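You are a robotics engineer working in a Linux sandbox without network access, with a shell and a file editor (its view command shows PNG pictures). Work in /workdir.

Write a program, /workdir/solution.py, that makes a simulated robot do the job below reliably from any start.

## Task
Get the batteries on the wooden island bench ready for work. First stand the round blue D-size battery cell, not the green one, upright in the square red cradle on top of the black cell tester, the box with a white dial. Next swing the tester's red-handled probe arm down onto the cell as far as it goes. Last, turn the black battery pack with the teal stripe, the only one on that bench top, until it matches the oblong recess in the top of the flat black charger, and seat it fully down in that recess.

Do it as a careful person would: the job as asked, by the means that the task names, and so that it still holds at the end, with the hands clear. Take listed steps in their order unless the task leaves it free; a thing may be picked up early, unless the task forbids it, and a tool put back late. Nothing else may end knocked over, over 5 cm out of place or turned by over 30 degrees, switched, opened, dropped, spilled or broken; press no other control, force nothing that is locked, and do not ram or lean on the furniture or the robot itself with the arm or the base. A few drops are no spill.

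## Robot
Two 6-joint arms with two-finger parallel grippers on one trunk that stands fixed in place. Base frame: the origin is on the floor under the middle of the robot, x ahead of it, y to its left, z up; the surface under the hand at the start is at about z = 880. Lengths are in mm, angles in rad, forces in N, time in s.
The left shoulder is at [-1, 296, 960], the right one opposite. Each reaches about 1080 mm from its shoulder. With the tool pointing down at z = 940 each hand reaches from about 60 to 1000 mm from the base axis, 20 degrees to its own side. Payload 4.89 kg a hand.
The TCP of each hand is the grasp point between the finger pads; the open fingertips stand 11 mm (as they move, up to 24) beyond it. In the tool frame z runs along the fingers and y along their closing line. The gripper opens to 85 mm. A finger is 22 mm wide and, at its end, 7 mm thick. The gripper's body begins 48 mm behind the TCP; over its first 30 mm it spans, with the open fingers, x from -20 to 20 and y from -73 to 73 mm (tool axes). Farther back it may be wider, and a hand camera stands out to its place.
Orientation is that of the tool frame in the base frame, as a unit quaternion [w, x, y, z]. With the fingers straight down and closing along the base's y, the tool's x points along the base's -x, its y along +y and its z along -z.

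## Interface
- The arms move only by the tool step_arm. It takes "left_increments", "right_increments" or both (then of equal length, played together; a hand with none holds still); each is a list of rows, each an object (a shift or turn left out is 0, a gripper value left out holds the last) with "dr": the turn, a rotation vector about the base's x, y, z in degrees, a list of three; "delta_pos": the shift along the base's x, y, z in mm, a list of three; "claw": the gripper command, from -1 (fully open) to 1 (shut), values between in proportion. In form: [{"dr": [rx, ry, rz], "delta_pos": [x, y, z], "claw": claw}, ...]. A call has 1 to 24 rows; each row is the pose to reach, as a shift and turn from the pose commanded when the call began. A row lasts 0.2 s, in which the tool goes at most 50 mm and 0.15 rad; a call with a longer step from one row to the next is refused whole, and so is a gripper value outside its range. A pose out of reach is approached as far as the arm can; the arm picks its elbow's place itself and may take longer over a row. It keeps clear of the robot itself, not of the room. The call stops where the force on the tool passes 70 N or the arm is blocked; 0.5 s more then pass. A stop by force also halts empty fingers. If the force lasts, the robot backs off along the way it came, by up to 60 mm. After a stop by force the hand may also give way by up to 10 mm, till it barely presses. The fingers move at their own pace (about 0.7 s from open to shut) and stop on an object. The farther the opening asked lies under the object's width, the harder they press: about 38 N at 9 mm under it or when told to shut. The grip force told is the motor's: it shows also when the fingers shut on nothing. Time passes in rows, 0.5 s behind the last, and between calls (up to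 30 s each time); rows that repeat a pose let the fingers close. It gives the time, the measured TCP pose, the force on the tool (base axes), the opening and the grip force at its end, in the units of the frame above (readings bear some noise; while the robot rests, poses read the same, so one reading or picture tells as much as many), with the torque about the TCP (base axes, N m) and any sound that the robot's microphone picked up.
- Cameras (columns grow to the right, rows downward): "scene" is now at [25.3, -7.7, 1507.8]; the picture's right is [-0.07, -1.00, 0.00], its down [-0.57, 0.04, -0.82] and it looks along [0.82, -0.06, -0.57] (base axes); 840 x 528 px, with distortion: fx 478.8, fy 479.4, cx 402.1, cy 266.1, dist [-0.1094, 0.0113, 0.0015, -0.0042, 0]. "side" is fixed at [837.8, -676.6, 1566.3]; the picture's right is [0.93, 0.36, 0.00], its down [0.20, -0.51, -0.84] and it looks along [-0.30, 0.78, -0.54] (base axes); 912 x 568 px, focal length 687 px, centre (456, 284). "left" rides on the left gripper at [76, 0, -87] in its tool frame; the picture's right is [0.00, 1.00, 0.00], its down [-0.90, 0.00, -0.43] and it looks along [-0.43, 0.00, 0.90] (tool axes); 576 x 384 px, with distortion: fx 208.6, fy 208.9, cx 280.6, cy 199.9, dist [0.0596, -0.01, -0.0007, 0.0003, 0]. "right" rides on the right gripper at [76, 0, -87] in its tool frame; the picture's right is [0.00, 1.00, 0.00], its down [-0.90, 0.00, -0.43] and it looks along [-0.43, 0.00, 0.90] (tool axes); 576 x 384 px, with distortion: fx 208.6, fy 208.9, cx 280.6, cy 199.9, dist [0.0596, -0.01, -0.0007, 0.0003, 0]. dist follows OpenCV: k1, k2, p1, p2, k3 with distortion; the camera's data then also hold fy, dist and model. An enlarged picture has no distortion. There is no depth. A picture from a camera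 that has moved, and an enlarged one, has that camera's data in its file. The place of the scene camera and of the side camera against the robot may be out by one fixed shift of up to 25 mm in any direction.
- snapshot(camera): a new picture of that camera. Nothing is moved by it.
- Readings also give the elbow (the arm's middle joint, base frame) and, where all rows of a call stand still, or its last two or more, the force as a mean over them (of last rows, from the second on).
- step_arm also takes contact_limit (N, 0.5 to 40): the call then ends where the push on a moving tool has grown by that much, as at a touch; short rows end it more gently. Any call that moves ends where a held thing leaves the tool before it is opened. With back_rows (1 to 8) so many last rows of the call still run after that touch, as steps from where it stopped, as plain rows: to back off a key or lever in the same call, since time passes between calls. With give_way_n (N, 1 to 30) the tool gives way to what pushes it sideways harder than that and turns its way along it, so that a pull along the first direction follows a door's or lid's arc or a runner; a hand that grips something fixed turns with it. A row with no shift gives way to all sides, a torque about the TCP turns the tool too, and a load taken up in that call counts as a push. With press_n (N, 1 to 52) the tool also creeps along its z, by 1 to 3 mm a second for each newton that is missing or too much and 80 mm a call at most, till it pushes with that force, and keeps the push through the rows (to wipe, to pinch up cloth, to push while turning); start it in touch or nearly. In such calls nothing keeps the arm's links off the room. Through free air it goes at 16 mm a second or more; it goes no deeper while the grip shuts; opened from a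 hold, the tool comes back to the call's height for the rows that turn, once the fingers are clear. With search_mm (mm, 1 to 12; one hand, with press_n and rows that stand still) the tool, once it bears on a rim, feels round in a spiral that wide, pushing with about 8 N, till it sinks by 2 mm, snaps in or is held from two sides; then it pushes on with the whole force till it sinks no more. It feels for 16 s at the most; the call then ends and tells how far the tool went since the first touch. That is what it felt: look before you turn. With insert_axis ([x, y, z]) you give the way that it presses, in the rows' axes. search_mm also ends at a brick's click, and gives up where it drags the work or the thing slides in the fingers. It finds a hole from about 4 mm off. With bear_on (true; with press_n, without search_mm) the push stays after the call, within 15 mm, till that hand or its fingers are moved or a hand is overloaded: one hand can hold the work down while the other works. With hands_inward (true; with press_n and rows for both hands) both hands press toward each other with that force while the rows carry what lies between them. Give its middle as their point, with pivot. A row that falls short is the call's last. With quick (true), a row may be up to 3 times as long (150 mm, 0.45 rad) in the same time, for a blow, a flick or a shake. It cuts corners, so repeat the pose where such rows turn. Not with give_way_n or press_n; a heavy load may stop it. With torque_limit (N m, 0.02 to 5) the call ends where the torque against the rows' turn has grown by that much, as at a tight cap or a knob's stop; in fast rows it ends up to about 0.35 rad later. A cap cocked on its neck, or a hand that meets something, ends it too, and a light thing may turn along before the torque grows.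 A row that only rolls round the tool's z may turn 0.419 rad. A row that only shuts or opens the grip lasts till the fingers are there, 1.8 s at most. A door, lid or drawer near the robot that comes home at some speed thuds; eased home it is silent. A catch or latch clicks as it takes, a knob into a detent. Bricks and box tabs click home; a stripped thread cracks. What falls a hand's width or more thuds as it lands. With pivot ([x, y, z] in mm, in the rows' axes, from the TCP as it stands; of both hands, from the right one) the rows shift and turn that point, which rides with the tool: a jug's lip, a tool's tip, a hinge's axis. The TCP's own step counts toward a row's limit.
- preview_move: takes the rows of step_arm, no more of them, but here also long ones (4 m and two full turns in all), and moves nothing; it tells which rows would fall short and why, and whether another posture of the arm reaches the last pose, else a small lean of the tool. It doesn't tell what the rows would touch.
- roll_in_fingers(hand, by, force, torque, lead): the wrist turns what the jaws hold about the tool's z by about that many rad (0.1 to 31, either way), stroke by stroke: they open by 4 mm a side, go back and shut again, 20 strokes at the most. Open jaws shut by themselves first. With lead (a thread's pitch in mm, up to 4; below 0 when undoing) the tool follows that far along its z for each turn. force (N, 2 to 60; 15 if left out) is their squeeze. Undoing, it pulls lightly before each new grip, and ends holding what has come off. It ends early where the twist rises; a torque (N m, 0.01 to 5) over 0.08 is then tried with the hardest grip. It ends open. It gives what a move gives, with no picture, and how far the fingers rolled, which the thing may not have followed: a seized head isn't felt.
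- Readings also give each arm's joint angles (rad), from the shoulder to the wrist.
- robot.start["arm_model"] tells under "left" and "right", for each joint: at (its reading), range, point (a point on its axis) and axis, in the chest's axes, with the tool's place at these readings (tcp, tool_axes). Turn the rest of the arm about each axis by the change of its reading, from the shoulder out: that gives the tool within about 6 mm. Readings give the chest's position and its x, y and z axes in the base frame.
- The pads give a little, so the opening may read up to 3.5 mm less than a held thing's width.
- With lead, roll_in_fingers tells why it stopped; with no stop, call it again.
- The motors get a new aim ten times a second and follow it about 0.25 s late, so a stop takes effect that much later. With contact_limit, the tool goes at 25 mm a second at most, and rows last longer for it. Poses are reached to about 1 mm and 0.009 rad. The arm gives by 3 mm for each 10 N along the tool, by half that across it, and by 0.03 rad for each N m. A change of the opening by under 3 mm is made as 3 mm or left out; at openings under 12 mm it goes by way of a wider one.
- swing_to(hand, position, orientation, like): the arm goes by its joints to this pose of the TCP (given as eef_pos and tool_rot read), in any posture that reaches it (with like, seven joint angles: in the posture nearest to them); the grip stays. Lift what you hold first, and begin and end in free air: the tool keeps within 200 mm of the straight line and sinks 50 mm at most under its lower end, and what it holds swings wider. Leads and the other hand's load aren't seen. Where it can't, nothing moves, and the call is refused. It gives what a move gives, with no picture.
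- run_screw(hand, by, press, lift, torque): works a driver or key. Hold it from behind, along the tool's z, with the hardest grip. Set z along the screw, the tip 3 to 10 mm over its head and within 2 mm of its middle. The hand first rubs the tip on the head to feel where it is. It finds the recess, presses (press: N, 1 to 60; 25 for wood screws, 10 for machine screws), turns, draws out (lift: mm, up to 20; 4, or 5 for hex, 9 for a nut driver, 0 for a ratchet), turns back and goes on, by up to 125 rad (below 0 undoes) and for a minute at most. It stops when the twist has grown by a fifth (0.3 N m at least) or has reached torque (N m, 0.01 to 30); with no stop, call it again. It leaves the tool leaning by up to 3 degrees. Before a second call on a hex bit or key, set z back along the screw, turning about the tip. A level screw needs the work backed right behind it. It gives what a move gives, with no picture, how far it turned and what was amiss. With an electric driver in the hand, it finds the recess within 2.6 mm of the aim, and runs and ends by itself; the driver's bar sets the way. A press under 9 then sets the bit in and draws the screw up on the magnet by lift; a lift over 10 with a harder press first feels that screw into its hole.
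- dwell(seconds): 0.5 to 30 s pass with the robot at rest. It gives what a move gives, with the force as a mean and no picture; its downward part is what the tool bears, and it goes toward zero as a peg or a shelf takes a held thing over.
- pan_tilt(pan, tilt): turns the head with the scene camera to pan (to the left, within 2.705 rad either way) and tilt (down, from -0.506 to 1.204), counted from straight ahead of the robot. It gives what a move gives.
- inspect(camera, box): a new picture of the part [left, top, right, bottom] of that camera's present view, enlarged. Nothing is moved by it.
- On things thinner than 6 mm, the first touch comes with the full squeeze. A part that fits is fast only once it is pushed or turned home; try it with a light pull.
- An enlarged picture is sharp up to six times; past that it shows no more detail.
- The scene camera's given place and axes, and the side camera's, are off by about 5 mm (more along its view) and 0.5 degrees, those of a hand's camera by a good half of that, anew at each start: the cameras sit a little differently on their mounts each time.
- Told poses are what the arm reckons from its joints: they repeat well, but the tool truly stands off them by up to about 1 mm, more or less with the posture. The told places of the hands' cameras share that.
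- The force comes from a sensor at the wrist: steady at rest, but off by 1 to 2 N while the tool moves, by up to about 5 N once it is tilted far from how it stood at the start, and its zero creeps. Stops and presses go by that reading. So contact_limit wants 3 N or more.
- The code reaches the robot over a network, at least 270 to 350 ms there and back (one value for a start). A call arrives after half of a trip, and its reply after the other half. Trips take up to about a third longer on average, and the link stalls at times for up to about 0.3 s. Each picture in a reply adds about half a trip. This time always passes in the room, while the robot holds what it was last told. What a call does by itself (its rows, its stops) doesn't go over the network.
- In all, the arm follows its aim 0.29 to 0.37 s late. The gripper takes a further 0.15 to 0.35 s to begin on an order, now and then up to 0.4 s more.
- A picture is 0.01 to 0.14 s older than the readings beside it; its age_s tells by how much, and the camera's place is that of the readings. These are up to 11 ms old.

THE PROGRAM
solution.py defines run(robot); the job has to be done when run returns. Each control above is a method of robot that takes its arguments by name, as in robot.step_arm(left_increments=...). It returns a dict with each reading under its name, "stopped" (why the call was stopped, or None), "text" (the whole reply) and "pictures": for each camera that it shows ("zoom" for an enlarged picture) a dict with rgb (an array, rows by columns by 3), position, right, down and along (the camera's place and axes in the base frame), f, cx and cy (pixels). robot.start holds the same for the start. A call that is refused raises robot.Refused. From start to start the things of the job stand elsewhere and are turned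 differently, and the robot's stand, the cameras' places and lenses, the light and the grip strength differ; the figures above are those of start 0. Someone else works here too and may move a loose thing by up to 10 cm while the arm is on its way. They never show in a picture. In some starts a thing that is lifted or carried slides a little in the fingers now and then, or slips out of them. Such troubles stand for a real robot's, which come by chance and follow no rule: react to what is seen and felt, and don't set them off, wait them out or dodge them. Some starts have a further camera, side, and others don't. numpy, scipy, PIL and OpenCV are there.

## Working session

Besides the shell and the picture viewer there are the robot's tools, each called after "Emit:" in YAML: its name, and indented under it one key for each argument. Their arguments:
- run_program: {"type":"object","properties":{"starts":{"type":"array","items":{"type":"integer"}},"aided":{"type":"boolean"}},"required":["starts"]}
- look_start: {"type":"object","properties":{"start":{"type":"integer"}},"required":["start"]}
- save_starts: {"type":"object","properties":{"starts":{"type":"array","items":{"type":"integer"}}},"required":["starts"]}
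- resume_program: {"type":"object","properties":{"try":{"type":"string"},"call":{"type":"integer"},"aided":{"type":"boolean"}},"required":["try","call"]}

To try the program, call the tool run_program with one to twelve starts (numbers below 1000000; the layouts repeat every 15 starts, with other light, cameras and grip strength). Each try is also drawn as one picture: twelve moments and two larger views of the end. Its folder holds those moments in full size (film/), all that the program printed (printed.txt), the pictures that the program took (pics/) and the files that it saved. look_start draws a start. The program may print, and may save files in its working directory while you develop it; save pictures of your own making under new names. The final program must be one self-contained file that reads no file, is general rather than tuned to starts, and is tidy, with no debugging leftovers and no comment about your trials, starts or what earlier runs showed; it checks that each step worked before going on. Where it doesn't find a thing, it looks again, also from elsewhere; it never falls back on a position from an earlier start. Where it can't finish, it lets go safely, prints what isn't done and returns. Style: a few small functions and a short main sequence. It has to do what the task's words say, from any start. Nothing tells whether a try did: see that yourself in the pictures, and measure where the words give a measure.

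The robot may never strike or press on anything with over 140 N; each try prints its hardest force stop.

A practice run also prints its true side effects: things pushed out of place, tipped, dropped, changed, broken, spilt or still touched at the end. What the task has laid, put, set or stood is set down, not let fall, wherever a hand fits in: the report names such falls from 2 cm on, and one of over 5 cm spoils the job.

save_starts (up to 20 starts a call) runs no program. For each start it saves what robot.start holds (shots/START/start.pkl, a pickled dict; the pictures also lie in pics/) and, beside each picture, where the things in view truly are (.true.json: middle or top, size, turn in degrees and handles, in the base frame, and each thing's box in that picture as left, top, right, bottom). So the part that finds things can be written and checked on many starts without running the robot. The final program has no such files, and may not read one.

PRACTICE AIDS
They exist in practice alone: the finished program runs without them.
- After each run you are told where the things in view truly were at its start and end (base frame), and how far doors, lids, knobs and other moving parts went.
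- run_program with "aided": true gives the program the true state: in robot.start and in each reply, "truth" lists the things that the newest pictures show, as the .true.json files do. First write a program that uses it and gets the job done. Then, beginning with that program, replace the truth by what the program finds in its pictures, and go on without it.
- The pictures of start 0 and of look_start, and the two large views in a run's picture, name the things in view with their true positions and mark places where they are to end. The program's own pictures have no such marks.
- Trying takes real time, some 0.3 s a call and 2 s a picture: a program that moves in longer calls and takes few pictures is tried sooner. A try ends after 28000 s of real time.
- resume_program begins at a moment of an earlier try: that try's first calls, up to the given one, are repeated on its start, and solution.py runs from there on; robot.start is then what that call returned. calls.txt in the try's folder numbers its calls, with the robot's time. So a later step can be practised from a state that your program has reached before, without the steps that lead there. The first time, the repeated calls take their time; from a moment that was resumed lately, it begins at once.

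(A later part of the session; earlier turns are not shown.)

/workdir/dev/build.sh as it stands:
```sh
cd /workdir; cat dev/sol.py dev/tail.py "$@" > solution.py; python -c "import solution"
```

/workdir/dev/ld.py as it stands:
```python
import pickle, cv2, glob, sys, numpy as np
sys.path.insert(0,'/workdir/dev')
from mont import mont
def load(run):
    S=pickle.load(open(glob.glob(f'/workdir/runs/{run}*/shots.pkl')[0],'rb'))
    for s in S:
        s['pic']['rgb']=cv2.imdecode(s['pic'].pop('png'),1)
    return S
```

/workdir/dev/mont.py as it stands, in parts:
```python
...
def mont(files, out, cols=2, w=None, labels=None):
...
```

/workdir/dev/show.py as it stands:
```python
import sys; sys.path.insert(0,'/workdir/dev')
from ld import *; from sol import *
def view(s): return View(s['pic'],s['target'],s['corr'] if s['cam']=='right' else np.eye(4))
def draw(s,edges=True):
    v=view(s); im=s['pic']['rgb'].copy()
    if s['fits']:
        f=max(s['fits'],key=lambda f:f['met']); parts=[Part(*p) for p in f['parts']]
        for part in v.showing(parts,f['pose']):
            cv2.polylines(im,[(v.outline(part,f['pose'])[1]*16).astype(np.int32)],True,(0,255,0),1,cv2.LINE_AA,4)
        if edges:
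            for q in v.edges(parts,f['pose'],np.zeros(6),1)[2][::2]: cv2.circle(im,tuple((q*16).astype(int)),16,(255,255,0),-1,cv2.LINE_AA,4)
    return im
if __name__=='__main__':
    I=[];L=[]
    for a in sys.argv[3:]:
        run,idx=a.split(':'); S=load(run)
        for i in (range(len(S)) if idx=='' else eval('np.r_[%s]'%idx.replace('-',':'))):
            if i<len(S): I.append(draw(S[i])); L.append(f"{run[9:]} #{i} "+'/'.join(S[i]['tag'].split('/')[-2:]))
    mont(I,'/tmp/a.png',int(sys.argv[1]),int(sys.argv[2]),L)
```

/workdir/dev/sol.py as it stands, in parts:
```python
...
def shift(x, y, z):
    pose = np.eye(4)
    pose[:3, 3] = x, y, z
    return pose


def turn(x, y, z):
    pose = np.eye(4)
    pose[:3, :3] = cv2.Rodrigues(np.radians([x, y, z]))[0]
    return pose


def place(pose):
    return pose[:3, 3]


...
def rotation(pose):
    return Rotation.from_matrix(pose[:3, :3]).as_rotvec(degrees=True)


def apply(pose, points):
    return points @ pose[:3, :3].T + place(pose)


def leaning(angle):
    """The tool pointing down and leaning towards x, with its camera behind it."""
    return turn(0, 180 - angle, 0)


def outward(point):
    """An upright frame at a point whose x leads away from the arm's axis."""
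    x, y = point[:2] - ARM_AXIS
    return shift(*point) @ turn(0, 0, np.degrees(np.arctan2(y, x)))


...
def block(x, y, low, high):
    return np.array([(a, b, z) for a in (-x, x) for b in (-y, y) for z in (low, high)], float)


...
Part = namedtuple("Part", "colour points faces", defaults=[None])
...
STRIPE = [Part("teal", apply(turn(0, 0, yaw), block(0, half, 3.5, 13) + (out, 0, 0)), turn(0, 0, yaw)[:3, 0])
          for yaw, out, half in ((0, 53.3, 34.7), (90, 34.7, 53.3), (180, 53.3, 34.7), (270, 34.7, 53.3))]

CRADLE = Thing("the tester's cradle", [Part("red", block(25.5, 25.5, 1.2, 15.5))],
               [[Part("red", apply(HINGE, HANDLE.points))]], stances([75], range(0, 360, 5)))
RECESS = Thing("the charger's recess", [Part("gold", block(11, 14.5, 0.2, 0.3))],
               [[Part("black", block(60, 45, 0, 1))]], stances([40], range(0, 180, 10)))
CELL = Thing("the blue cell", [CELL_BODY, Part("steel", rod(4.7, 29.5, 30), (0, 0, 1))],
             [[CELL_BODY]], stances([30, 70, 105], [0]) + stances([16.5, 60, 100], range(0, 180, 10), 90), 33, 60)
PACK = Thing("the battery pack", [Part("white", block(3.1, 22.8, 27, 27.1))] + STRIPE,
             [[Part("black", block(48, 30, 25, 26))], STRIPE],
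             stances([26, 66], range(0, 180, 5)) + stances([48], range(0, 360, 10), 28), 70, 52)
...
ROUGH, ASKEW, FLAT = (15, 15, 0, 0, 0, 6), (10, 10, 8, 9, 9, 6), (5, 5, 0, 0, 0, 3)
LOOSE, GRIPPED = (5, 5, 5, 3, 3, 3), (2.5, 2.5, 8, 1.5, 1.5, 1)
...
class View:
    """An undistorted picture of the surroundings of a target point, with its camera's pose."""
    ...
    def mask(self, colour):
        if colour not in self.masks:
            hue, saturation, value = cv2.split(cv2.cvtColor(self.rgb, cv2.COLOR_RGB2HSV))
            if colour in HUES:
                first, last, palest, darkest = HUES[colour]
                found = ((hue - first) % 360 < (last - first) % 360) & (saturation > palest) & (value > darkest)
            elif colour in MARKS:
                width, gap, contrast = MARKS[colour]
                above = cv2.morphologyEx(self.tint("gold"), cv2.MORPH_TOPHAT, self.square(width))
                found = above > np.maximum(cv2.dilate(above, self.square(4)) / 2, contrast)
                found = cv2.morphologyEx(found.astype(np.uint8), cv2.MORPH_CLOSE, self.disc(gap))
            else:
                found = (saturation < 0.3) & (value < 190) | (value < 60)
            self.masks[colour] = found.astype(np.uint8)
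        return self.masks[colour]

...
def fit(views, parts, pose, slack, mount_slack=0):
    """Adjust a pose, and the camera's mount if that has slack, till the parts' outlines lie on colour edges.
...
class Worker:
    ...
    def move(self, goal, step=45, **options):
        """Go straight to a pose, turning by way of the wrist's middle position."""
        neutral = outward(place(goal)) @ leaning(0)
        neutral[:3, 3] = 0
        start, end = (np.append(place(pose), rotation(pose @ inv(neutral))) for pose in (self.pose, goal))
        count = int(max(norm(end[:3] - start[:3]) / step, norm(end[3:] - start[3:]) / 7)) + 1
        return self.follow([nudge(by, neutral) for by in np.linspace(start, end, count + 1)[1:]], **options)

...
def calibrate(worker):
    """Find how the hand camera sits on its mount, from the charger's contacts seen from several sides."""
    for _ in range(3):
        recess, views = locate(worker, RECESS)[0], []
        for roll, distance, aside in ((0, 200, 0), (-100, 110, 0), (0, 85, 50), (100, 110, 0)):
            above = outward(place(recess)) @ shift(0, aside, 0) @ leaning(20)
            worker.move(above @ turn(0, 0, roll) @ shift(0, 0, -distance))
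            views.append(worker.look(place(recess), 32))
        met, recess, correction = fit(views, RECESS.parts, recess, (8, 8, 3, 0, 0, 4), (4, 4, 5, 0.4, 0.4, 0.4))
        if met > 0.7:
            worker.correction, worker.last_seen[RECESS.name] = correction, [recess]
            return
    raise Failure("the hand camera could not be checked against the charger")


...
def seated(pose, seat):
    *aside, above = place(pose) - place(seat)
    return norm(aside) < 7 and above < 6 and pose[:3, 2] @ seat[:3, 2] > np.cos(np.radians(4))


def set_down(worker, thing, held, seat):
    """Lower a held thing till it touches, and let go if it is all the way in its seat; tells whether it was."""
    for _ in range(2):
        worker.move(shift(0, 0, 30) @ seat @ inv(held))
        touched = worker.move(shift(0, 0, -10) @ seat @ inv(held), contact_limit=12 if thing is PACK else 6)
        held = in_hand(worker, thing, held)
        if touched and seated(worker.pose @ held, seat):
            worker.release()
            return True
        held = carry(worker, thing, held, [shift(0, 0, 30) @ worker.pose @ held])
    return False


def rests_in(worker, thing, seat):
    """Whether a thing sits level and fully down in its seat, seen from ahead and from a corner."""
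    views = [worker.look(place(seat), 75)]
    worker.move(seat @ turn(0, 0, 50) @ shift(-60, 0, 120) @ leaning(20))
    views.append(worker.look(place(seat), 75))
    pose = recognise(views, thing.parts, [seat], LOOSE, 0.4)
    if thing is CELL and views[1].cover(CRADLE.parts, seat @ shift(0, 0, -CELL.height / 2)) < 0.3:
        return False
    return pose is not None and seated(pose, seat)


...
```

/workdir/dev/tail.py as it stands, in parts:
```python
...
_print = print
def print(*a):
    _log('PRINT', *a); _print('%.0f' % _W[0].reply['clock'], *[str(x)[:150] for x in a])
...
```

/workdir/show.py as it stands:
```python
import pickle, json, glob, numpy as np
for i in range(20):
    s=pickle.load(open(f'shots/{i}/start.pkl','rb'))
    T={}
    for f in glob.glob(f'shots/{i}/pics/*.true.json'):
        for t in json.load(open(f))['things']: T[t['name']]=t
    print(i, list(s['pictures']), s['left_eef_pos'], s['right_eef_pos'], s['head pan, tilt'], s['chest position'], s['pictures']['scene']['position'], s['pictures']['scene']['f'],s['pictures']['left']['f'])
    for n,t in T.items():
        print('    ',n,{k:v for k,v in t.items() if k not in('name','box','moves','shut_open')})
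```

```bash
cd /workdir; grep -v -E 'locate:(cell|pack|recess|cradle) \w+ met 0\.[0-5]|probe_angle' runs/020_start144/log.txt | cut -c1-175 | sed -n 8,26p; echo; grep -v -E 'locate:(cell|pack|recess|cradle) \w+ met 0\.[0-5]|probe_angle' runs/020_start114/log.txt | cut -c1-175 | sed -n 10,38p
```

```text
  35.4   #7 transfer:cell/measure:cradle red met 0.97 cov 0.71 (859.4 9.8 955.0 yaw 44.9 tilt 0.0) moved 0.7 err [ 0.4 -1.2  0. ] tilt None
  41.6   #9 transfer:cell/locate:cell blue met 0.92 cov 0.75 (628.7 3.9 910.0 yaw -0.9 tilt 0.0) moved 0.9 err [-0.3 -1.1  0. ] tilt 0
  41.6   #9 transfer:cell/locate:cell blue met 0.92 cov 0.75 (628.7 3.9 910.0 yaw -1.2 tilt 0.0) moved 2.9 err [-0.3 -1.1  0. ] tilt 0
  41.6  room [1.2, 0.6, 1.5, 0.6, 1.2, 0.0, 0.9, 2.0, 0.3, 3.4, 0.3, 2.6, 0.0, 1.1, 1.2, 0.7] took 5
  48.4   #10 transfer:cell/pick:cell blue met 0.94 cov 0.90 (629.4 4.1 909.7 yaw 15.0 tilt 0.8) moved 0.8 err [ 0.4 -0.9 -0.3] tilt 0
  48.4   arm None [629.3, 4.5, 923.4] [2.0, 0.3, -0.7] 56.4 []
  52.9   #11 transfer:cell/pick:cell blue met 0.90 cov 0.92 (629.4 4.3 909.4 yaw 15.0 tilt 0.8) moved 0.4 err [ 0.4 -0.7 -0.6] tilt 0
  55.4   #12 transfer:cell/pick:cell blue met 0.64 cov 0.93 (629.8 3.7 909.3 yaw 15.0 tilt 0.5) moved 0.8 err [ 0.8 -0.3 -0.7] tilt 0
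  58.0   #13 transfer:cell/carry:cell blue met 0.70 cov 0.94 (629.8 3.6 1025.0 yaw 15.0 tilt 0.5) moved 0.7 err [ 0.8 -0.4 -1. ] tilt 0
  61.2   #14 transfer:cell/carry:cell blue met 0.72 cov 0.91 (775.4 -75.1 1024.8 yaw 45.0 tilt 0.2) moved 1.2 err [ 1.4 -0.1 -1.2] tilt 0
  63.9   #15 transfer:cell/carry:cell blue met 0.71 cov 0.90 (858.9 9.5 1025.5 yaw 44.9 tilt 0.2) moved 0.3 err [ 0.9 -0.5 -0.5] tilt 1
  65.6   arm stopped in row 1 (right hand): the force on the tool changed by as much as was asked; the commanded pose now lies on the row's line, as far along as the tool got 
  68.3   #16 transfer:cell/set_down:cell blue met 0.50 cov 0.81 (860.4 10.4 984.2 yaw 45.0 tilt 0.5) moved 1.0 err [ 1.4  0.4 -0.8] tilt 0
  76.9   RAISE rests_in:cell a place is out of reach
  76.9  PRINT Starting over: a place is out of reach
  84.5   #19 transfer:cell/locate:cell blue met 0.71 cov 0.83 (858.1 9.3 985.0 yaw -1.8 tilt 0.0) moved 7.4 err [-0.9 -0.7  0. ] tilt 0
  84.5  room [0.0] took 0
  92.2   #20 transfer:cell/pick:cell blue met 0.79 cov 0.88 (860.0 10.0 984.2 yaw 45.0 tilt 1.4) moved 2.1 err [ 1.  -0.  -0.8] tilt 0
  92.2   arm None [860.0, 10.4, 996.4] [1.8, 0.3, -1.0] 56.1 []

  42.6   #9 transfer:cell/locate:cell blue met 0.86 cov 0.71 (627.3 4.6 910.0 yaw 0.3 tilt 0.0) moved 2.8 err [-1.7 -0.4  0. ] tilt 0
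  42.6  room [10.2, 9.7, 10.4, 10.3, 13.5, 8.0, 11.2, 7.0, 11.1, 5.8, 10.4, 5.1, 6.4, 2.4, 4.4, 6.4] took 13
  51.2   #10 transfer:cell/pick:cell blue met 0.03 cov 0.09 (627.1 4.9 909.8 yaw -25.1 tilt 0.1) moved 0.4 err [-34.9  40.9  -0.2] tilt 0
  51.2   RAISE pick:cell the blue cell is not where it should be
  51.2  PRINT Starting over: the blue cell is not where it should be
  61.4   #12 transfer:cell/locate:cell blue met 0.77 cov 0.73 (660.2 -36.2 910.0 yaw -0.7 tilt 0.0) moved 1.3 err [-1.8 -0.2  0. ] tilt 0
  61.4   #12 transfer:cell/locate:cell blue met 0.77 cov 0.74 (660.3 -36.3 910.0 yaw -1.5 tilt 0.0) moved 2.6 err [-1.7 -0.3  0. ] tilt 0
  61.4  room [4.4, 3.8, 3.0, 5.2, 4.1, 4.6, 5.4, 3.3, 5.6, 2.3, 7.1, 4.5, 6.0, 7.5, 9.9, 8.5] took 2
  68.8   #13 transfer:cell/pick:cell blue met 0.89 cov 0.81 (661.4 -34.7 907.2 yaw 55.3 tilt 0.3) moved 3.4 err [-0.6  1.3 -2.8] tilt 0
  70.6   #14 transfer:cell/pick:cell blue met 0.89 cov 0.81 (661.3 -34.7 906.9 yaw 55.6 tilt 0.3) moved 0.3 err [-0.7  1.3 -3.1] tilt 0
  70.6   arm None [661.2, -34.5, 919.9] [-0.5, 0.0, 0.4] 56.0 []
  75.3   #15 transfer:cell/pick:cell blue met 0.75 cov 0.76 (662.4 -33.5 907.1 yaw 55.6 tilt 0.5) moved 1.7 err [ 0.4  2.5 -2.9] tilt 0
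  77.7   #16 transfer:cell/pick:cell blue met 0.53 cov 0.73 (660.9 -33.4 907.4 yaw 55.6 tilt 0.7) moved 1.5 err [-0.1  1.6 -2.6] tilt 0
  80.2   #17 transfer:cell/carry:cell blue met 0.78 cov 0.86 (659.6 -35.1 1025.3 yaw 55.5 tilt 0.6) moved 1.4 err [-0.4  0.9 -1.7] tilt 0
  83.1   #18 transfer:cell/carry:cell blue met 0.72 cov 0.88 (790.8 -56.5 1025.6 yaw 44.7 tilt 0.3) moved 0.4 err [-0.2  0.5 -1.4] tilt 0
  85.5   #19 transfer:cell/carry:cell blue met 0.76 cov 0.86 (856.5 9.8 1024.7 yaw 45.4 tilt 0.2) moved 0.4 err [-0.5 -0.2 -1.3] tilt 1
  87.3   arm stopped in row 1 (right hand): the force on the tool changed by as much as was asked; the commanded pose now lies on the row's line, as far along as the tool got 
  90.0   #20 transfer:cell/set_down:cell blue met 0.60 cov 0.82 (857.3 10.7 984.4 yaw 44.7 tilt 0.5) moved 0.8 err [-0.7  0.7 -2.6] tilt 1
  98.7   #22 transfer:cell/rests_in:cell blue met 0.80 cov 0.63 (856.5 9.9 983.5 yaw 46.7 tilt 0.8) moved 1.5 err [-1.5 -0.1 -1.5] tilt 0
 114.8  arm stopped in row 6 (right hand): the force on the tool changed by as much as was asked; the commanded pose now lies on the row's line, as far along as the tool got [
 125.1    #25 measure:recess/locate:recess gold met 1.00 cov 0.96 (709.0 144.1 920.0 yaw 45.8 tilt 0.0) moved 0.2 err [-3.  -2.9  0. ] tilt None
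 125.1    #25 measure:recess/locate:recess gold met 1.00 cov 0.98 (710.1 145.0 918.4 yaw 46.3 tilt 0.0) moved 1.8 err [-1.9 -2.  -1.6] tilt None
 128.1   #26 transfer:pack/measure:recess gold met 0.96 cov 0.95 (709.6 145.5 920.0 yaw 45.2 tilt 0.0) moved 1.5 err [-2.4 -1.5  0. ] tilt None
 136.2   #28 transfer:pack/locate:pack white met 0.83 cov 0.72 (574.3 -90.5 906.0 yaw 28.9 tilt 0.0) moved 1.7 err [-1.7 -2.5  0. ] tilt 0
 136.2  room [11.9, 13.9, 13.8, 13.0, 14.3] took 0
 141.3   #29 transfer:pack/pick:pack white met 0.94 cov 0.89 (575.9 -88.1 902.4 yaw 28.7 tilt 0.6) moved 4.6 err [-0.1 -0.1 -3.6] tilt 0
 143.2   #30 transfer:pack/pick:pack white met 0.94 cov 0.86 (575.5 -88.5 902.6 yaw 28.8 tilt 1.4) moved 0.6 err [-0.5 -0.5 -3.4] tilt 0
 143.2   arm None [575.9, -88.1, 913.7] [-0.1, 0.5, 0.4] 84.8 []
 148.3   #31 transfer:pack/pick:pack white met 0.92 cov 0.75 (576.5 -87.7 902.6 yaw 28.7 tilt 0.2) moved 1.3 err [ 0.5  0.3 -3.4] tilt 0
```

```bash
cd /workdir; grep -v -E 'locate:(cell|pack|recess|cradle) \w+ met 0\.[0-5]|probe_angle' runs/020_start114/log.txt | cut -c1-200 | sed -n 39,56p;  grep -E 'mount' runs/020_start114/log.txt; python dev/show.py 4 480 020_start114:9,28,33-39,41
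```

```text
 151.1   #32 transfer:pack/pick:pack white met 0.90 cov 0.78 (576.3 -87.2 902.8 yaw 28.6 tilt 0.5) moved 0.6 err [ 0.3  0.8 -3.2] tilt 0
 153.6   #33 transfer:pack/carry:pack white met 0.91 cov 0.78 (576.1 -87.3 986.0 yaw 28.9 tilt 0.5) moved 0.1 err [ 0.1  0.7 -3. ] tilt 0
 156.8   #34 transfer:pack/carry:pack white met 0.91 cov 0.79 (656.7 92.9 985.4 yaw 45.2 tilt 0.3) moved 0.3 err [-0.3  0.9 -3.6] tilt 1
 159.1   #35 transfer:pack/carry:pack white met 0.91 cov 0.77 (709.4 145.9 986.2 yaw 45.2 tilt 0.1) moved 0.4 err [-0.6  0.9 -2.8] tilt 1
 160.9   arm stopped in row 1 (right hand): the force on the tool changed by as much as was asked; the commanded pose now lies on the row's line, as far along as the tool got [710.2, 144.9, 959.2] [-1
 163.6   #36 transfer:pack/set_down:pack white met 0.79 cov 0.96 (710.9 147.1 949.3 yaw 45.2 tilt 5.6) moved 2.0 err [-0.1  1.1 -2.7] tilt 7
 165.8    #37 set_down:pack/carry:pack white met 0.91 cov 0.70 (710.6 146.6 978.3 yaw 45.3 tilt 6.3) moved 1.0 err [ 0.6  1.6 -3.7] tilt 7
 167.7   arm stopped in row 1 (right hand): the force on the tool changed by as much as was asked; the commanded pose now lies on the row's line, as far along as the tool got [708.2, 143.0, 958.8] [-0
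 170.3   #38 transfer:pack/set_down:pack white met 0.88 cov 0.57 (712.9 147.0 948.0 yaw 45.6 tilt 5.3) moved 3.6 err [ 2.9  2.  -4. ] tilt 7
 172.6    #39 set_down:pack/carry:pack white met 0.91 cov 0.69 (711.5 146.3 977.5 yaw 45.6 tilt 5.9) moved 0.7 err [ 2.5  2.3 -3.5] tilt 7
 177.8   arm stopped in row 4 (right hand): the force on the tool changed by as much as was asked; the commanded pose now lies on the row's line, as far along as the tool got [576.1, -88.2, 923.9] [0.
 191.4    #40 measure:recess/locate:recess gold met 1.00 cov 0.89 (709.1 144.4 920.0 yaw 44.2 tilt 0.0) moved 0.7 err [-2.9 -2.6  0. ] tilt None
 191.4    #40 measure:recess/locate:recess gold met 1.00 cov 0.89 (709.1 144.4 920.0 yaw 44.9 tilt 0.0) moved 1.2 err [-2.9 -2.6  0. ] tilt None
 194.5   #41 transfer:pack/measure:recess gold met 0.96 cov 0.95 (710.2 145.8 920.0 yaw 45.0 tilt 0.0) moved 1.8 err [-1.8 -1.2  0. ] tilt None
 202.1   #43 transfer:pack/locate:pack white met 0.90 cov 0.80 (575.1 -89.8 906.0 yaw 28.3 tilt 0.0) moved 1.5 err [-1.9 -1.8  0. ] tilt 0
 202.1   #43 transfer:pack/locate:pack white met 0.64 cov 0.76 (574.7 -89.7 906.0 yaw 26.8 tilt 0.0) moved 13.6 err [-2.3 -1.7  0. ] tilt 0
 202.1  room [13.3, 14.5, 14.5, 13.4, 16.6] took 0
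 207.4   #44 transfer:pack/pick:pack white met 0.94 cov 0.87 (576.5 -87.6 902.5 yaw 28.1 tilt 0.7) moved 4.3 err [-0.5  0.4 -3.5] tilt 0
  26.1  mount [ 0.1 -1.6 -5.7] [-0.04  0.27  0.02]
```

View /tmp/a.png

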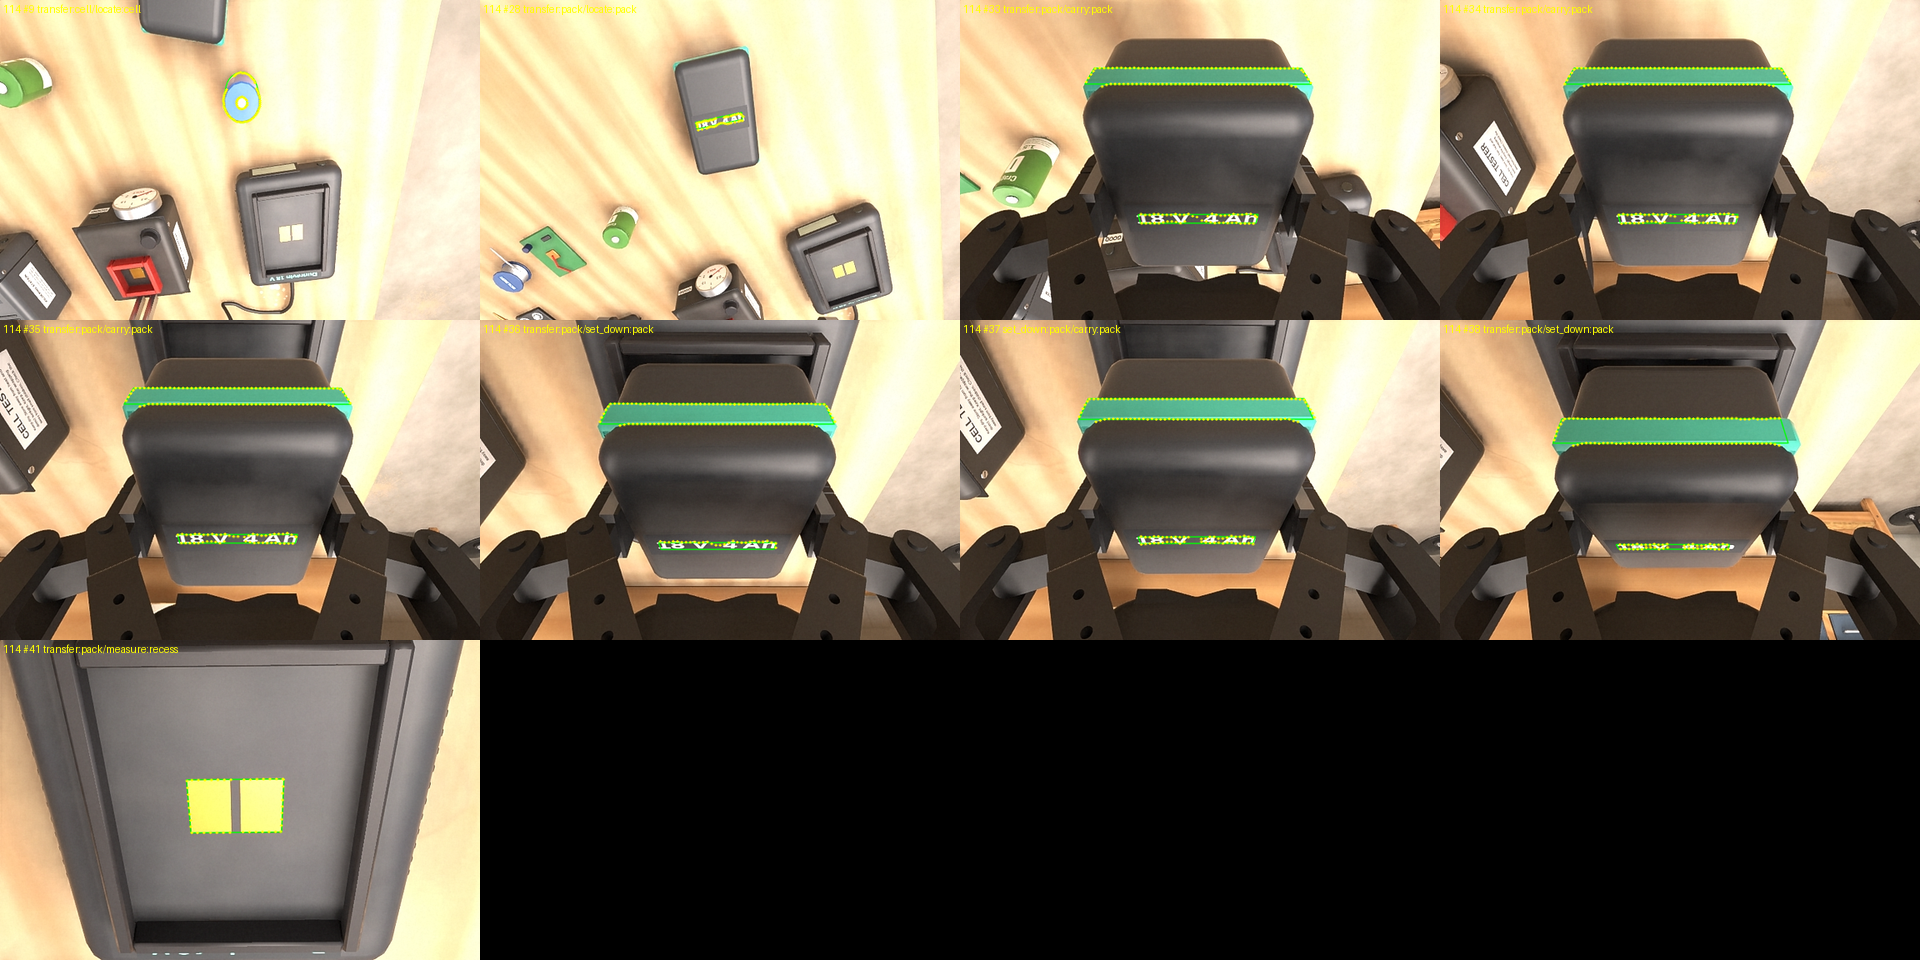

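```bash
cd /workdir; cat > /tmp/cal.py <<'E'
import sys,glob,pickle; sys.path.insert(0,'/workdir/dev')
from show import *
from multiprocessing import Pool
VAR={'now':(3,0,110),'z1':(1,0,110),'z.3':(.3,0,110),'z3free':(3,3,110),'z1free':(1,1,110)}
def best(s): return max(s['fits'],key=lambda f:f['met'])
def one(d):
    S=load(d.split('/')[-1]); out={}
    ci=[i for i,s in enumerate(S) if s['tag']=='calibrate'][-4:]
    for name,(zs,ms,_) in VAR.items():
        V=[View(S[i]['pic'],S[i]['target']) for i in ci]
        g=S[ci[-1]]['fits'][0]['guess']
        met,rec,corr=fit(V,RECESS.parts,g,(8,8,zs,0,0,4),(4,4,5,.4,.4,.4))
        row=[]
        for holder,thing,hn,tn,key in ((CRADLE,CELL,'cell tester cradle','blue d cell','cell'),(RECESS,PACK,'charger dock','battery pack','pack')):
            try:
                m=[s for s in S if s['tag'].startswith('transfer:'+key) and s['tag'].split('/')[-1].startswith('measure')][0]
                k=[i for i,s in enumerate(S) if s['tag']==f'transfer:{key}/set_down:{key}'][0]-1
            except IndexError: row+=[np.nan]*4; continue
            fl=fit([View(m['pic'],m['target'],corr)],holder.parts,best(m)['pose'],(5,5,ms,0,0,3))[1]
            c=S[k]; p=best(c)['pose']
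            for _ in range(2): p=fit([View(c['pic'],c['target'],corr)],thing.parts,p,GRIPPED)[1]
            e1=place(fl)-m['T'][hn]['top']; e2=place(p)-c['T'][tn]['centre']
            R=turn(0,0,-45)[:3,:3]; e=R@(e1-e2); row+=[e[0],e[1],(R@e1)[0],e2[2]]
        out[name]=row+[rec[2,3]-920]
    return d,out
if __name__=='__main__':
    D=sorted(sum([glob.glob(f'/workdir/runs/{a}*') for a in ('012','013','019','020')],[]))
    R=Pool(2).map(one,D); pickle.dump(R,open('/tmp/cal.pkl','wb'))
    np.set_printoptions(precision=1,suppress=True,linewidth=200)
    print('cols: cell net x,y, floor x, held z | pack same | recess z')
    for n in VAR:
        A=np.array([o[n] for _,o in R]); print(n,'\n mean',np.nanmean(A,0),'\n sd  ',np.nanstd(A,0),'\n max ',np.nanmax(abs(A),0), [R[i][0][-3:] for i in np.nanargmax(abs(A),0)])
E
time python /tmp/cal.py
```

```text
cols: cell net x,y, floor x, held z | pack same | recess z
now 
 mean [ 0.8  0.2  0.1  0.4 -0.8  0.1  0.  -0.9  0.2] 
 sd   [1.1 0.5 1.2 1.1 0.8 0.5 1.  1.1 0.9] 
 max  [3.1 1.5 2.9 2.9 3.  1.4 2.8 3.3 2.1] ['t73', '119', 't63', 't67', '114', 't83', '114', '117', 't67']
z1 
 mean [ 0.7  0.2  0.   0.3 -1.   0.1 -0.  -1.1  0. ] 
 sd   [0.7 0.5 1.1 0.5 0.6 0.5 1.  0.5 0.1] 
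 max  [3.  1.5 3.3 1.2 2.  1.4 2.6 2.4 0.3] ['100', '119', 't63', '118', '114', 't83', 't63', '117', 't67']
z.3 
 mean [ 0.7  0.2  0.   0.2 -1.   0.1 -0.  -1.2  0. ] 
 sd   [0.7 0.5 1.1 0.5 0.6 0.5 1.  0.5 0. ] 
 max  [3.1 1.5 3.3 1.2 2.2 1.4 2.7 2.3 0. ] ['100', '119', 't63', '118', 't67', 't83', 't63', '117', 't67']
z3free 
 mean [ 1.5  0.2  0.8  0.4 -0.9  0.1 -0.  -0.9  0.2] 
 sd   [0.6 0.5 1.1 1.1 0.5 0.5 1.  1.1 0.9] 
 max  [3.5 1.5 3.2 2.9 2.2 1.4 2.5 3.3 2.1] ['100', '119', '118', 't67', '114', 't83', 't63', '117', 't67']
z1free 
 mean [ 1.3  0.2  0.6  0.3 -1.   0.1 -0.  -1.1  0. ] 
 sd   [0.6 0.5 1.  0.5 0.6 0.5 1.  0.5 0.1] 
 max  [3.5 1.5 3.  1.2 2.  1.4 2.6 2.4 0.3] ['100', '119', '118', '118', '114', 't83', 't63', '117', 't67']
real	2m25.553s
user	4m39.978s
sys	0m6.218s
```

```bash
cd /workdir; sed -i 's/recess, (8, 8, 3, 0, 0, 4), (4, 4, 5/recess, (8, 8, 1, 0, 0, 4), (4, 4, 5/' dev/sol.py; cat > /tmp/cal2.py <<'E'
import sys,glob,pickle,os; sys.path.insert(0,'/workdir/dev')
from show import *
from multiprocessing import Pool
def best(s): return max(s['fits'],key=lambda f:f['met'])
def prep(d):
    S=load(d.split('/')[-1])
    ci=[i for i,s in enumerate(S) if s['tag']=='calibrate'][-4:]
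    corr=fit([View(S[i]['pic'],S[i]['target']) for i in ci],RECESS.parts,S[ci[-1]]['fits'][0]['guess'],(8,8,1,0,0,4),(4,4,5,.4,.4,.4))[2]
    out={}
    for holder,hn,tn,key in ((CRADLE,'cell tester cradle','blue d cell','cell'),(RECESS,'charger dock','battery pack','pack')):
        try:
            m=[s for s in S if s['tag'].startswith('transfer:'+key) and s['tag'].split('/')[-1].startswith('measure')][0]
            k=[i for i,s in enumerate(S) if s['tag']==f'transfer:{key}/set_down:{key}'][0]-1
        except IndexError: continue
        fl=fit([View(m['pic'],m['target'],corr)],holder.parts,best(m)['pose'],FLAT)[1]
        c=S[k]; out[key]=(d[-3:],place(fl)-m['T'][hn]['top'],c['pic'],c['target'],corr,best(c)['pose'],np.array(c['T'][tn]['centre']))
    return out
def pack(out=53.3,half=34.7,lo=3.5,hi=13,tw=22.8,tz=27):
    return [Part("white", block(3.1, tw, tz, tz+.1))]+[Part("teal", apply(turn(0, 0, yaw), block(0, h, lo, hi) + (o, 0, 0)), turn(0, 0, yaw)[:3, 0]) for yaw, o, h in ((0, out, half), (180, out, half))]
VAR={'now':pack(),'tz26':pack(tz=26),'half34':pack(half=34),'both':pack(half=34,tz=26),'low':pack(tz=26,lo=2.5,hi=12),'low34':pack(tz=26,lo=2.5,hi=12,half=34.2,tw=22.5)}
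def ev(o):
    n,e1,pic,t,corr,p0,true=o; v=View(pic,t,corr); r=[]
    for k,parts in VAR.items():
        p=p0
        for _ in range(2): met,p,_=fit([v],parts,p,GRIPPED)
        e2=place(p)-true; R=turn(0,0,-45)[:3,:3]; r.append([*(R@(e1-e2))[:2],(R@e2)[0],e2[2],rotation(turn(0,0,-45)@p)[1],met])
    return r
if __name__=='__main__':
    if not os.path.exists('/tmp/prep.pkl'):
        D=sorted(sum([glob.glob(f'/workdir/runs/{a}*') for a in ('012','013','019','020')],[]))
        pickle.dump(Pool(2).map(prep,D),open('/tmp/prep.pkl','wb'))
    P=[o['pack'] for o in pickle.load(open('/tmp/prep.pkl','rb')) if 'pack' in o]
    A=np.array(Pool(2).map(ev,P)); np.set_printoptions(precision=2,suppress=True)
    for i,k in enumerate(VAR): print(k,'mean',A[:,i].mean(0),'sd',A[:,i].std(0),'max',abs(A[:,i,0]).max().round(1))
E
time python /tmp/cal2.py
```

```text
now mean [-0.96  0.14  0.93 -1.13  0.    0.9 ] sd [0.59 0.51 1.04 0.54 0.47 0.01] max 2.0
tz26 mean [-0.63  0.28  0.59  0.19 -0.63  0.89] sd [0.64 0.7  0.96 0.54 0.53 0.01] max 1.9
half34 mean [-0.38  0.13  0.34 -0.93  0.63  0.9 ] sd [0.6  0.5  1.05 0.54 0.45 0.01] max 1.5
both mean [-0.26  0.16  0.22  0.31 -0.24  0.9 ] sd [0.59 0.52 1.05 0.54 0.45 0.01] max 1.3
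low mean [-0.96  0.14  0.92 -0.13  0.01  0.9 ] sd [0.58 0.51 1.04 0.54 0.47 0.01] max 2.0
low34 mean [-0.55  0.1   0.52  0.01  0.45  0.9 ] sd [0.59 0.51 1.06 0.54 0.46 0.01] max 1.6
real	1m7.366s
user	2m7.573s
sys	0m5.043s
```

```bash
cd /workdir; python - <<'E'
s=open('dev/sol.py').read()
def rep(a,b):
    global s
    assert s.count(a)==1,a
    s=s.replace(a,b)
rep("((0, 53.3, 34.7), (90, 34.7, 53.3), (180, 53.3, 34.7), (270, 34.7, 53.3))","((0, 53.3, 34), (90, 34.7, 52.6), (180, 53.3, 34), (270, 34.7, 52.6))")
rep("block(3.1, 22.8, 27, 27.1)","block(3.1, 22.8, 26, 26.1)")
rep('''(saturation > palest) & (value > darkest)
''','''(saturation > palest) & (value > darkest)
                if colour == "wood":
                    found |= (saturation <= palest) & (value > 245)      # overexposed
''')
rep('''    for _ in range(2):
        worker.move(shift(0, 0, 30) @ seat @ inv(held))
        touched = worker.move(shift(0, 0, -10) @ seat @ inv(held), contact_limit=12 if thing is PACK else 6)
''','''    for ahead, aside in ((0, 0), (2.5, 0), (-2.5, 0), (0, 2.5), (0, -2.5)):
        aim = seat @ shift(ahead, aside, 0) @ inv(held)
        worker.move(shift(0, 0, 30) @ aim)
        touched = worker.move(shift(0, 0, -10) @ aim, contact_limit=12 if thing is PACK else 6)
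''')
rep('''"""Lower a held thing till it touches, and let go if it is all the way in its seat; tells whether it was."""''','''"""Lower a held thing, after a miss a little aside, and let go once it is fully down; tells whether it was."""''')
rep('''    worker.move(seat @ turn(0, 0, 50) @ shift(-60, 0, 120) @ leaning(20))
''','''    corner = np.copysign(50, rotation(inv(seat) @ outward(place(seat)))[2])
    worker.move(seat @ turn(0, 0, corner) @ shift(-60, 0, 120) @ leaning(20))
''')
open('dev/sol.py','w').write(s)
E
grep -B7 'RAISE.*not in the fingers' runs/020_start129/log.txt | cut -c1-180; grep -E 'set_down|rests_in|RAISE' runs/020_start117/log.txt | cut -c1-160
python - <<'E'
import sys,glob; sys.path.insert(0,'/workdir/dev')
from show import *
I=[];L=[]
for r,i in (('020_start114',8),('020_start114',9),('020_start114',28),('019_start106',9)):
    s=load(r)[i]; v=view(s); im=s['pic']['rgb'].copy(); im[v.mask('wood')==0]//=3; I.append(im); L.append(r)
mont(I,'/tmp/a.png',4,400,L)
E
```

```text
 229.5   #52 transfer:cell/locate:cell blue met 0.25 cov 0.76 (896.6 27.2 940.0 yaw 28.8 tilt 90.0) moved 7.3 err [ 37.6  16.2 -45. ] tilt 0
 229.5  room [0.0] took 0
 236.0   #53 transfer:cell/pick:cell blue met 0.82 cov 0.86 (860.2 14.4 983.4 yaw 45.4 tilt 2.4) moved 3.6 err [ 1.2  3.4 -1.6] tilt 0
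 237.8   #54 transfer:cell/pick:cell blue met 0.83 cov 0.87 (860.7 15.0 983.5 yaw 45.7 tilt 3.3) moved 0.8 err [ 1.7  4.  -1.5] tilt 0
 237.8   arm None [860.4, 14.3, 996.5] [-1.9, -0.3, 1.3] 56.0 []
 241.7   #55 transfer:cell/pick:cell blue met 0.75 cov 0.82 (859.5 13.8 984.3 yaw 45.7 tilt 1.9) moved 1.9 err [ 0.5  2.8 -0.7] tilt 0
 244.5   #56 transfer:cell/pick:cell blue met 0.56 cov 0.78 (859.5 13.7 984.2 yaw 45.7 tilt 1.3) moved 0.2 err [ 0.5  2.7 -0.8] tilt 0
 246.5   RAISE carry:cell the blue cell is not in the fingers
  49.2   RAISE pick:cell the blue cell is not where it should be
  83.3   #19 transfer:cell/set_down:cell blue met 0.57 cov 0.84 (825.3 -24.9 983.6 yaw 44.9 tilt 0.6) moved 0.7 err [ 2.3  0.1 -1.4] tilt 1
  91.8   #21 transfer:cell/rests_in:cell blue met 0.80 cov 0.85 (824.6 -24.0 983.5 yaw 44.3 tilt 2.7) moved 2.1 err [ 1.6  1.  -1.5] tilt 0
 165.5   #36 transfer:pack/set_down:pack white met 0.90 cov 0.75 (677.4 109.9 943.3 yaw 45.4 tilt 0.1) moved 4.6 err [ 2.4  0.9 -2.7] tilt 0
 167.6    #37 set_down:pack/carry:pack white met 0.89 cov 0.75 (677.1 109.8 969.7 yaw 45.5 tilt 0.3) moved 0.3 err [ 2.1  0.8 -2.3] tilt 0
 172.2   #38 transfer:pack/set_down:pack white met 0.90 cov 0.77 (677.7 110.1 943.7 yaw 45.0 tilt 0.2) moved 3.2 err [ 2.7  0.1 -2.3] tilt 0
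 179.9   #40 transfer:pack/rests_in:pack white met 0.92 cov 0.91 (677.0 110.3 943.0 yaw 45.4 tilt 0.8) moved 3.2 err [ 2.   0.3 -3. ] tilt 0
```

View /tmp/a.png

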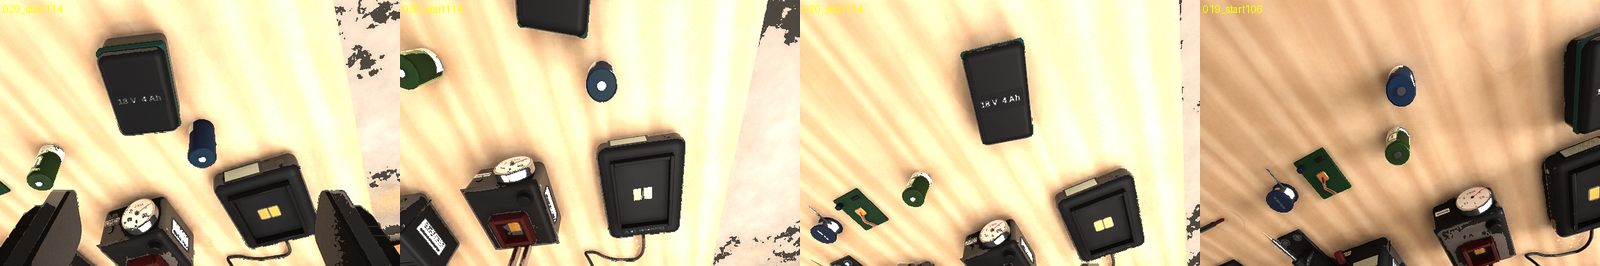

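```bash
cd /workdir; python - <<'E'
s=open('dev/sol.py').read()
def rep(a,b):
    global s
    assert s.count(a)==1,a
    s=s.replace(a,b)
rep("        touched = worker.move(shift(0, 0, -10) @ aim, contact_limit","        worker.move(shift(0, 0, -12) @ aim, contact_limit")
rep("        if touched and seated(worker.pose @ held, seat):","        if seated(worker.pose @ held, seat):")
rep("and above < 6 and","and abs(above) < 6 and")
open('dev/sol.py','w').write(s)
E
cat > /tmp/x3.py <<'E'
_m0 = measure
def measure(worker, holder):
    import zlib
    k = zlib.crc32(worker.lens['rgb'].tobytes()) + (holder is RECESS)
    off = [(4, 0, 0), (-4, 0, 0), (0, 4, 0)][k % 3]
    _print(holder.name, off)
    return _m0(worker, holder) @ shift(*off)
E
sh dev/build.sh /tmp/x3.py
```

```text
(no output)
```

Emit:
run_program:
  starts: [114,144,117,103]
  aided: true

```text
start 114: the program ran to its end; ended at 191 s after 119 calls; force stops 0; side effects: none; picture: runs/021_start114/film.png
truly, at the start (base frame, mm): blue d cell middle [629.0, 5.0, 910.0], turned 91.0 degrees; cell tester cradle top [859.0, 11.0, 955.0], turned -45.0 degrees; cell tester probe middle [888.0, 40.0, 1100.0], turned to 0.0 degrees (shut 0.0, open 90.0); battery pack middle [576.0, -88.0, 906.0], turned 119.0 degrees; charger dock top [712.0, 147.0, 920.0], turned -45.0 degrees
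truly, at the end (base frame, mm): blue d cell middle [858.0, 10.0, 985.0], turned 121.0 degrees; cell tester cradle top [859.0, 11.0, 955.0], turned -45.0 degrees; cell tester probe middle [830.0, -18.0, 1019.0], turned to 89.3 degrees (shut 0.0, open 90.0); battery pack middle [711.0, 147.0, 946.0], turned 135.0 degrees; charger dock top [712.0, 147.0, 920.0], turned -45.0 degrees; cell test button middle [799.0, 0.0, 962.0], slid to -0.0 (shut 0.0, open 5.0); cell tester middle [847.0, -1.0, 952.0], turned -45.0 degrees; green d cell middle [746.0, -173.0, 910.0], turned -45.0 degrees; soldering station middle [1029.0, -131.0, 927.0], turned -45.0 degrees; pack charger middle [718.0, 152.0, 906.0], turned -45.0 degrees; soldering station switch middle [999.0, -211.0, 919.0], turned to -0.0 degrees (shut 0.0, open 50.0); trailer lamp board middle [845.0, -272.0, 889.0], turned -45.0 degrees; pack charger plug middle [937.0, 244.0, 1010.0], turned -45.0 degrees; pack charger cord middle [870.0, 215.0, 919.0]; reel of solder wire middle [892.0, -343.0, 894.0], turned -140.0 degrees; soldering iron middle [1044.0, -285.0, 920.0], turned -45.0 degrees
truly, parts that move: cell tester probe turns from 0 (shut) to 90 (open) degrees: 0 at the start, 0 to 89.4 on the way, 89.3 at the end; cell test button slides from 0 (shut) to 5 (open) mm: -0 at the start, -0 to -0 on the way, -0 at the end; batteries drawer slides from 0 (shut) to 336 (open) mm: 0 at the start, 0 to 0 on the way, 0 at the end; soldering station switch turns from 0 (shut) to 50 (open) degrees: -0 at the start, -0 to -0 on the way, -0 at the end
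the tester's cradle (-4, 0, 0)
the charger's recess (0, 4, 0)

start 144: the program ran to its end; ended at 280 s after 181 calls; force stops 0; side effects: none; picture: runs/021_start144/film.png
truly, at the start (base frame, mm): blue d cell middle [629.0, 5.0, 910.0], turned 91.0 degrees; cell tester cradle top [859.0, 11.0, 955.0], turned -45.0 degrees; cell tester probe middle [888.0, 40.0, 1100.0], turned to 0.0 degrees (shut 0.0, open 90.0); battery pack middle [576.0, -88.0, 906.0], turned 119.0 degrees; charger dock top [712.0, 146.0, 920.0], turned -45.0 degrees
truly, at the end (base frame, mm): blue d cell middle [861.0, 11.0, 985.0], turned 120.0 degrees; cell tester cradle top [859.0, 11.0, 955.0], turned -45.0 degrees; cell tester probe middle [830.0, -19.0, 1019.0], turned to 89.3 degrees (shut 0.0, open 90.0); battery pack middle [711.0, 146.0, 946.0], turned 135.0 degrees; charger dock top [712.0, 146.0, 920.0], turned -45.0 degrees; cell test button middle [799.0, 0.0, 962.0], slid to -0.0 (shut 0.0, open 5.0); cell tester middle [847.0, -1.0, 952.0], turned -45.0 degrees; green d cell middle [746.0, -173.0, 910.0], turned -45.0 degrees; soldering station middle [1029.0, -131.0, 927.0], turned -45.0 degrees; pack charger middle [718.0, 152.0, 906.0], turned -45.0 degrees; soldering station switch middle [999.0, -211.0, 919.0], turned to -0.0 degrees (shut 0.0, open 50.0); pack charger plug middle [937.0, 244.0, 1010.0], turned -45.0 degrees; trailer lamp board middle [845.0, -272.0, 889.0], turned -45.0 degrees; pack charger cord middle [870.0, 215.0, 919.0]; reel of solder wire middle [892.0, -343.0, 894.0], turned -140.0 degrees; soldering iron middle [1044.0, -286.0, 920.0], turned -45.0 degrees
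truly, parts that move: cell tester probe turns from 0 (shut) to 90 (open) degrees: 0 at the start, 0 to 89.3 on the way, 89.3 at the end; cell test button slides from 0 (shut) to 5 (open) mm: -0 at the start, -0 to -0 on the way, -0 at the end; batteries drawer slides from 0 (shut) to 336 (open) mm: 0 at the start, 0 to 0 on the way, 0 at the end; soldering station switch turns from 0 (shut) to 50 (open) degrees: -0 at the start, -0 to -0 on the way, -0 at the end
the tester's cradle (4, 0, 0)
the charger's recess (-4, 0, 0)
144 Starting over: stopped in row 6 (right hand): the held thing left the tool; the commanded pose is now the measured one
the charger's recess (-4, 0, 0)

start 117: the program ran to its end; ended at 193 s after 125 calls; force stops 0; side effects: none; picture: runs/021_start117/film.png
truly, at the start (base frame, mm): blue d cell middle [769.0, -191.0, 910.0], turned 130.0 degrees; cell tester cradle top [824.0, -25.0, 955.0], turned -45.0 degrees; cell tester probe middle [853.0, 4.0, 1100.0], turned to 0.0 degrees (shut 0.0, open 90.0); battery pack middle [578.0, -34.0, 906.0], turned 143.0 degrees; charger dock top [677.0, 111.0, 920.0], turned -45.0 degrees
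truly, at the end (base frame, mm): blue d cell middle [823.0, -26.0, 985.0], turned 124.0 degrees; cell tester cradle top [824.0, -25.0, 955.0], turned -45.0 degrees; cell tester probe middle [795.0, -54.0, 1019.0], turned to 89.3 degrees (shut 0.0, open 90.0); battery pack middle [675.0, 112.0, 946.0], turned 136.0 degrees; charger dock top [677.0, 111.0, 920.0], turned -45.0 degrees; cell test button middle [764.0, -35.0, 962.0], slid to -0.0 (shut 0.0, open 5.0); cell tester middle [812.0, -37.0, 952.0], turned -45.0 degrees; green d cell middle [711.0, -209.0, 910.0], turned -45.0 degrees; soldering station middle [993.0, -166.0, 927.0], turned -45.0 degrees; pack charger middle [682.0, 117.0, 906.0], turned -45.0 degrees; soldering station switch middle [964.0, -247.0, 919.0], turned to -0.0 degrees (shut 0.0, open 50.0); trailer lamp board middle [810.0, -308.0, 889.0], turned -45.0 degrees; pack charger plug middle [902.0, 209.0, 1010.0], turned -45.0 degrees; pack charger cord middle [835.0, 180.0, 919.0]; reel of solder wire middle [857.0, -379.0, 894.0], turned -140.0 degrees; soldering iron middle [1008.0, -321.0, 920.0], turned -45.0 degrees
truly, parts that move: cell tester probe turns from 0 (shut) to 90 (open) degrees: 0 at the start, 0 to 89.4 on the way, 89.3 at the end; cell test button slides from 0 (shut) to 5 (open) mm: -0 at the start, -0 to -0 on the way, -0 at the end; batteries drawer slides from 0 (shut) to 336 (open) mm: 0 at the start, 0 to 0 on the way, 0 at the end; soldering station switch turns from 0 (shut) to 50 (open) degrees: -0 at the start, -0 to -0 on the way, -0 at the end
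the tester's cradle (-4, 0, 0)
the charger's recess (0, 4, 0)

start 103: the program ran to its end; ended at 170 s after 109 calls; force stops 0; side effects: none; picture: runs/021_start103/film.png
truly, at the start (base frame, mm): blue d cell middle [783.0, -216.0, 910.0], turned -57.0 degrees; cell tester cradle top [824.0, -25.0, 955.0], turned -45.0 degrees; cell tester probe middle [853.0, 4.0, 1100.0], turned to 0.0 degrees (shut 0.0, open 90.0); battery pack middle [513.0, -120.0, 906.0], turned 98.0 degrees; charger dock top [677.0, 111.0, 920.0], turned -45.0 degrees
truly, at the end (base frame, mm): blue d cell middle [825.0, -24.0, 985.0], turned -57.0 degrees; cell tester cradle top [824.0, -25.0, 955.0], turned -45.0 degrees; cell tester probe middle [795.0, -54.0, 1019.0], turned to 89.3 degrees (shut 0.0, open 90.0); battery pack middle [675.0, 110.0, 946.0], turned 135.0 degrees; charger dock top [677.0, 111.0, 920.0], turned -45.0 degrees; cell test button middle [764.0, -35.0, 962.0], slid to -0.0 (shut 0.0, open 5.0); cell tester middle [812.0, -37.0, 952.0], turned -45.0 degrees; green d cell middle [711.0, -208.0, 910.0], turned -45.0 degrees; soldering station middle [994.0, -166.0, 927.0], turned -45.0 degrees; pack charger middle [682.0, 117.0, 906.0], turned -45.0 degrees; soldering station switch middle [964.0, -246.0, 919.0], turned to -0.0 degrees (shut 0.0, open 50.0); pack charger plug middle [902.0, 209.0, 1010.0], turned -45.0 degrees; trailer lamp board middle [810.0, -307.0, 889.0], turned -45.0 degrees; pack charger cord middle [835.0, 180.0, 919.0]; reel of solder wire middle [857.0, -379.0, 894.0], turned -140.0 degrees; soldering iron middle [1008.0, -321.0, 920.0], turned -45.0 degrees
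truly, parts that move: cell tester probe turns from 0 (shut) to 90 (open) degrees: 0 at the start, 0 to 89.4 on the way, 89.3 at the end; cell test button slides from 0 (shut) to 5 (open) mm: -0 at the start, -0 to -0 on the way, -0 at the end; batteries drawer slides from 0 (shut) to 336 (open) mm: 0 at the start, 0 to 0 on the way, 0 at the end; soldering station switch turns from 0 (shut) to 50 (open) degrees: -0 at the start, -0 to -0 on the way, -0 at the end
the tester's cradle (4, 0, 0)
the charger's recess (-4, 0, 0)
```

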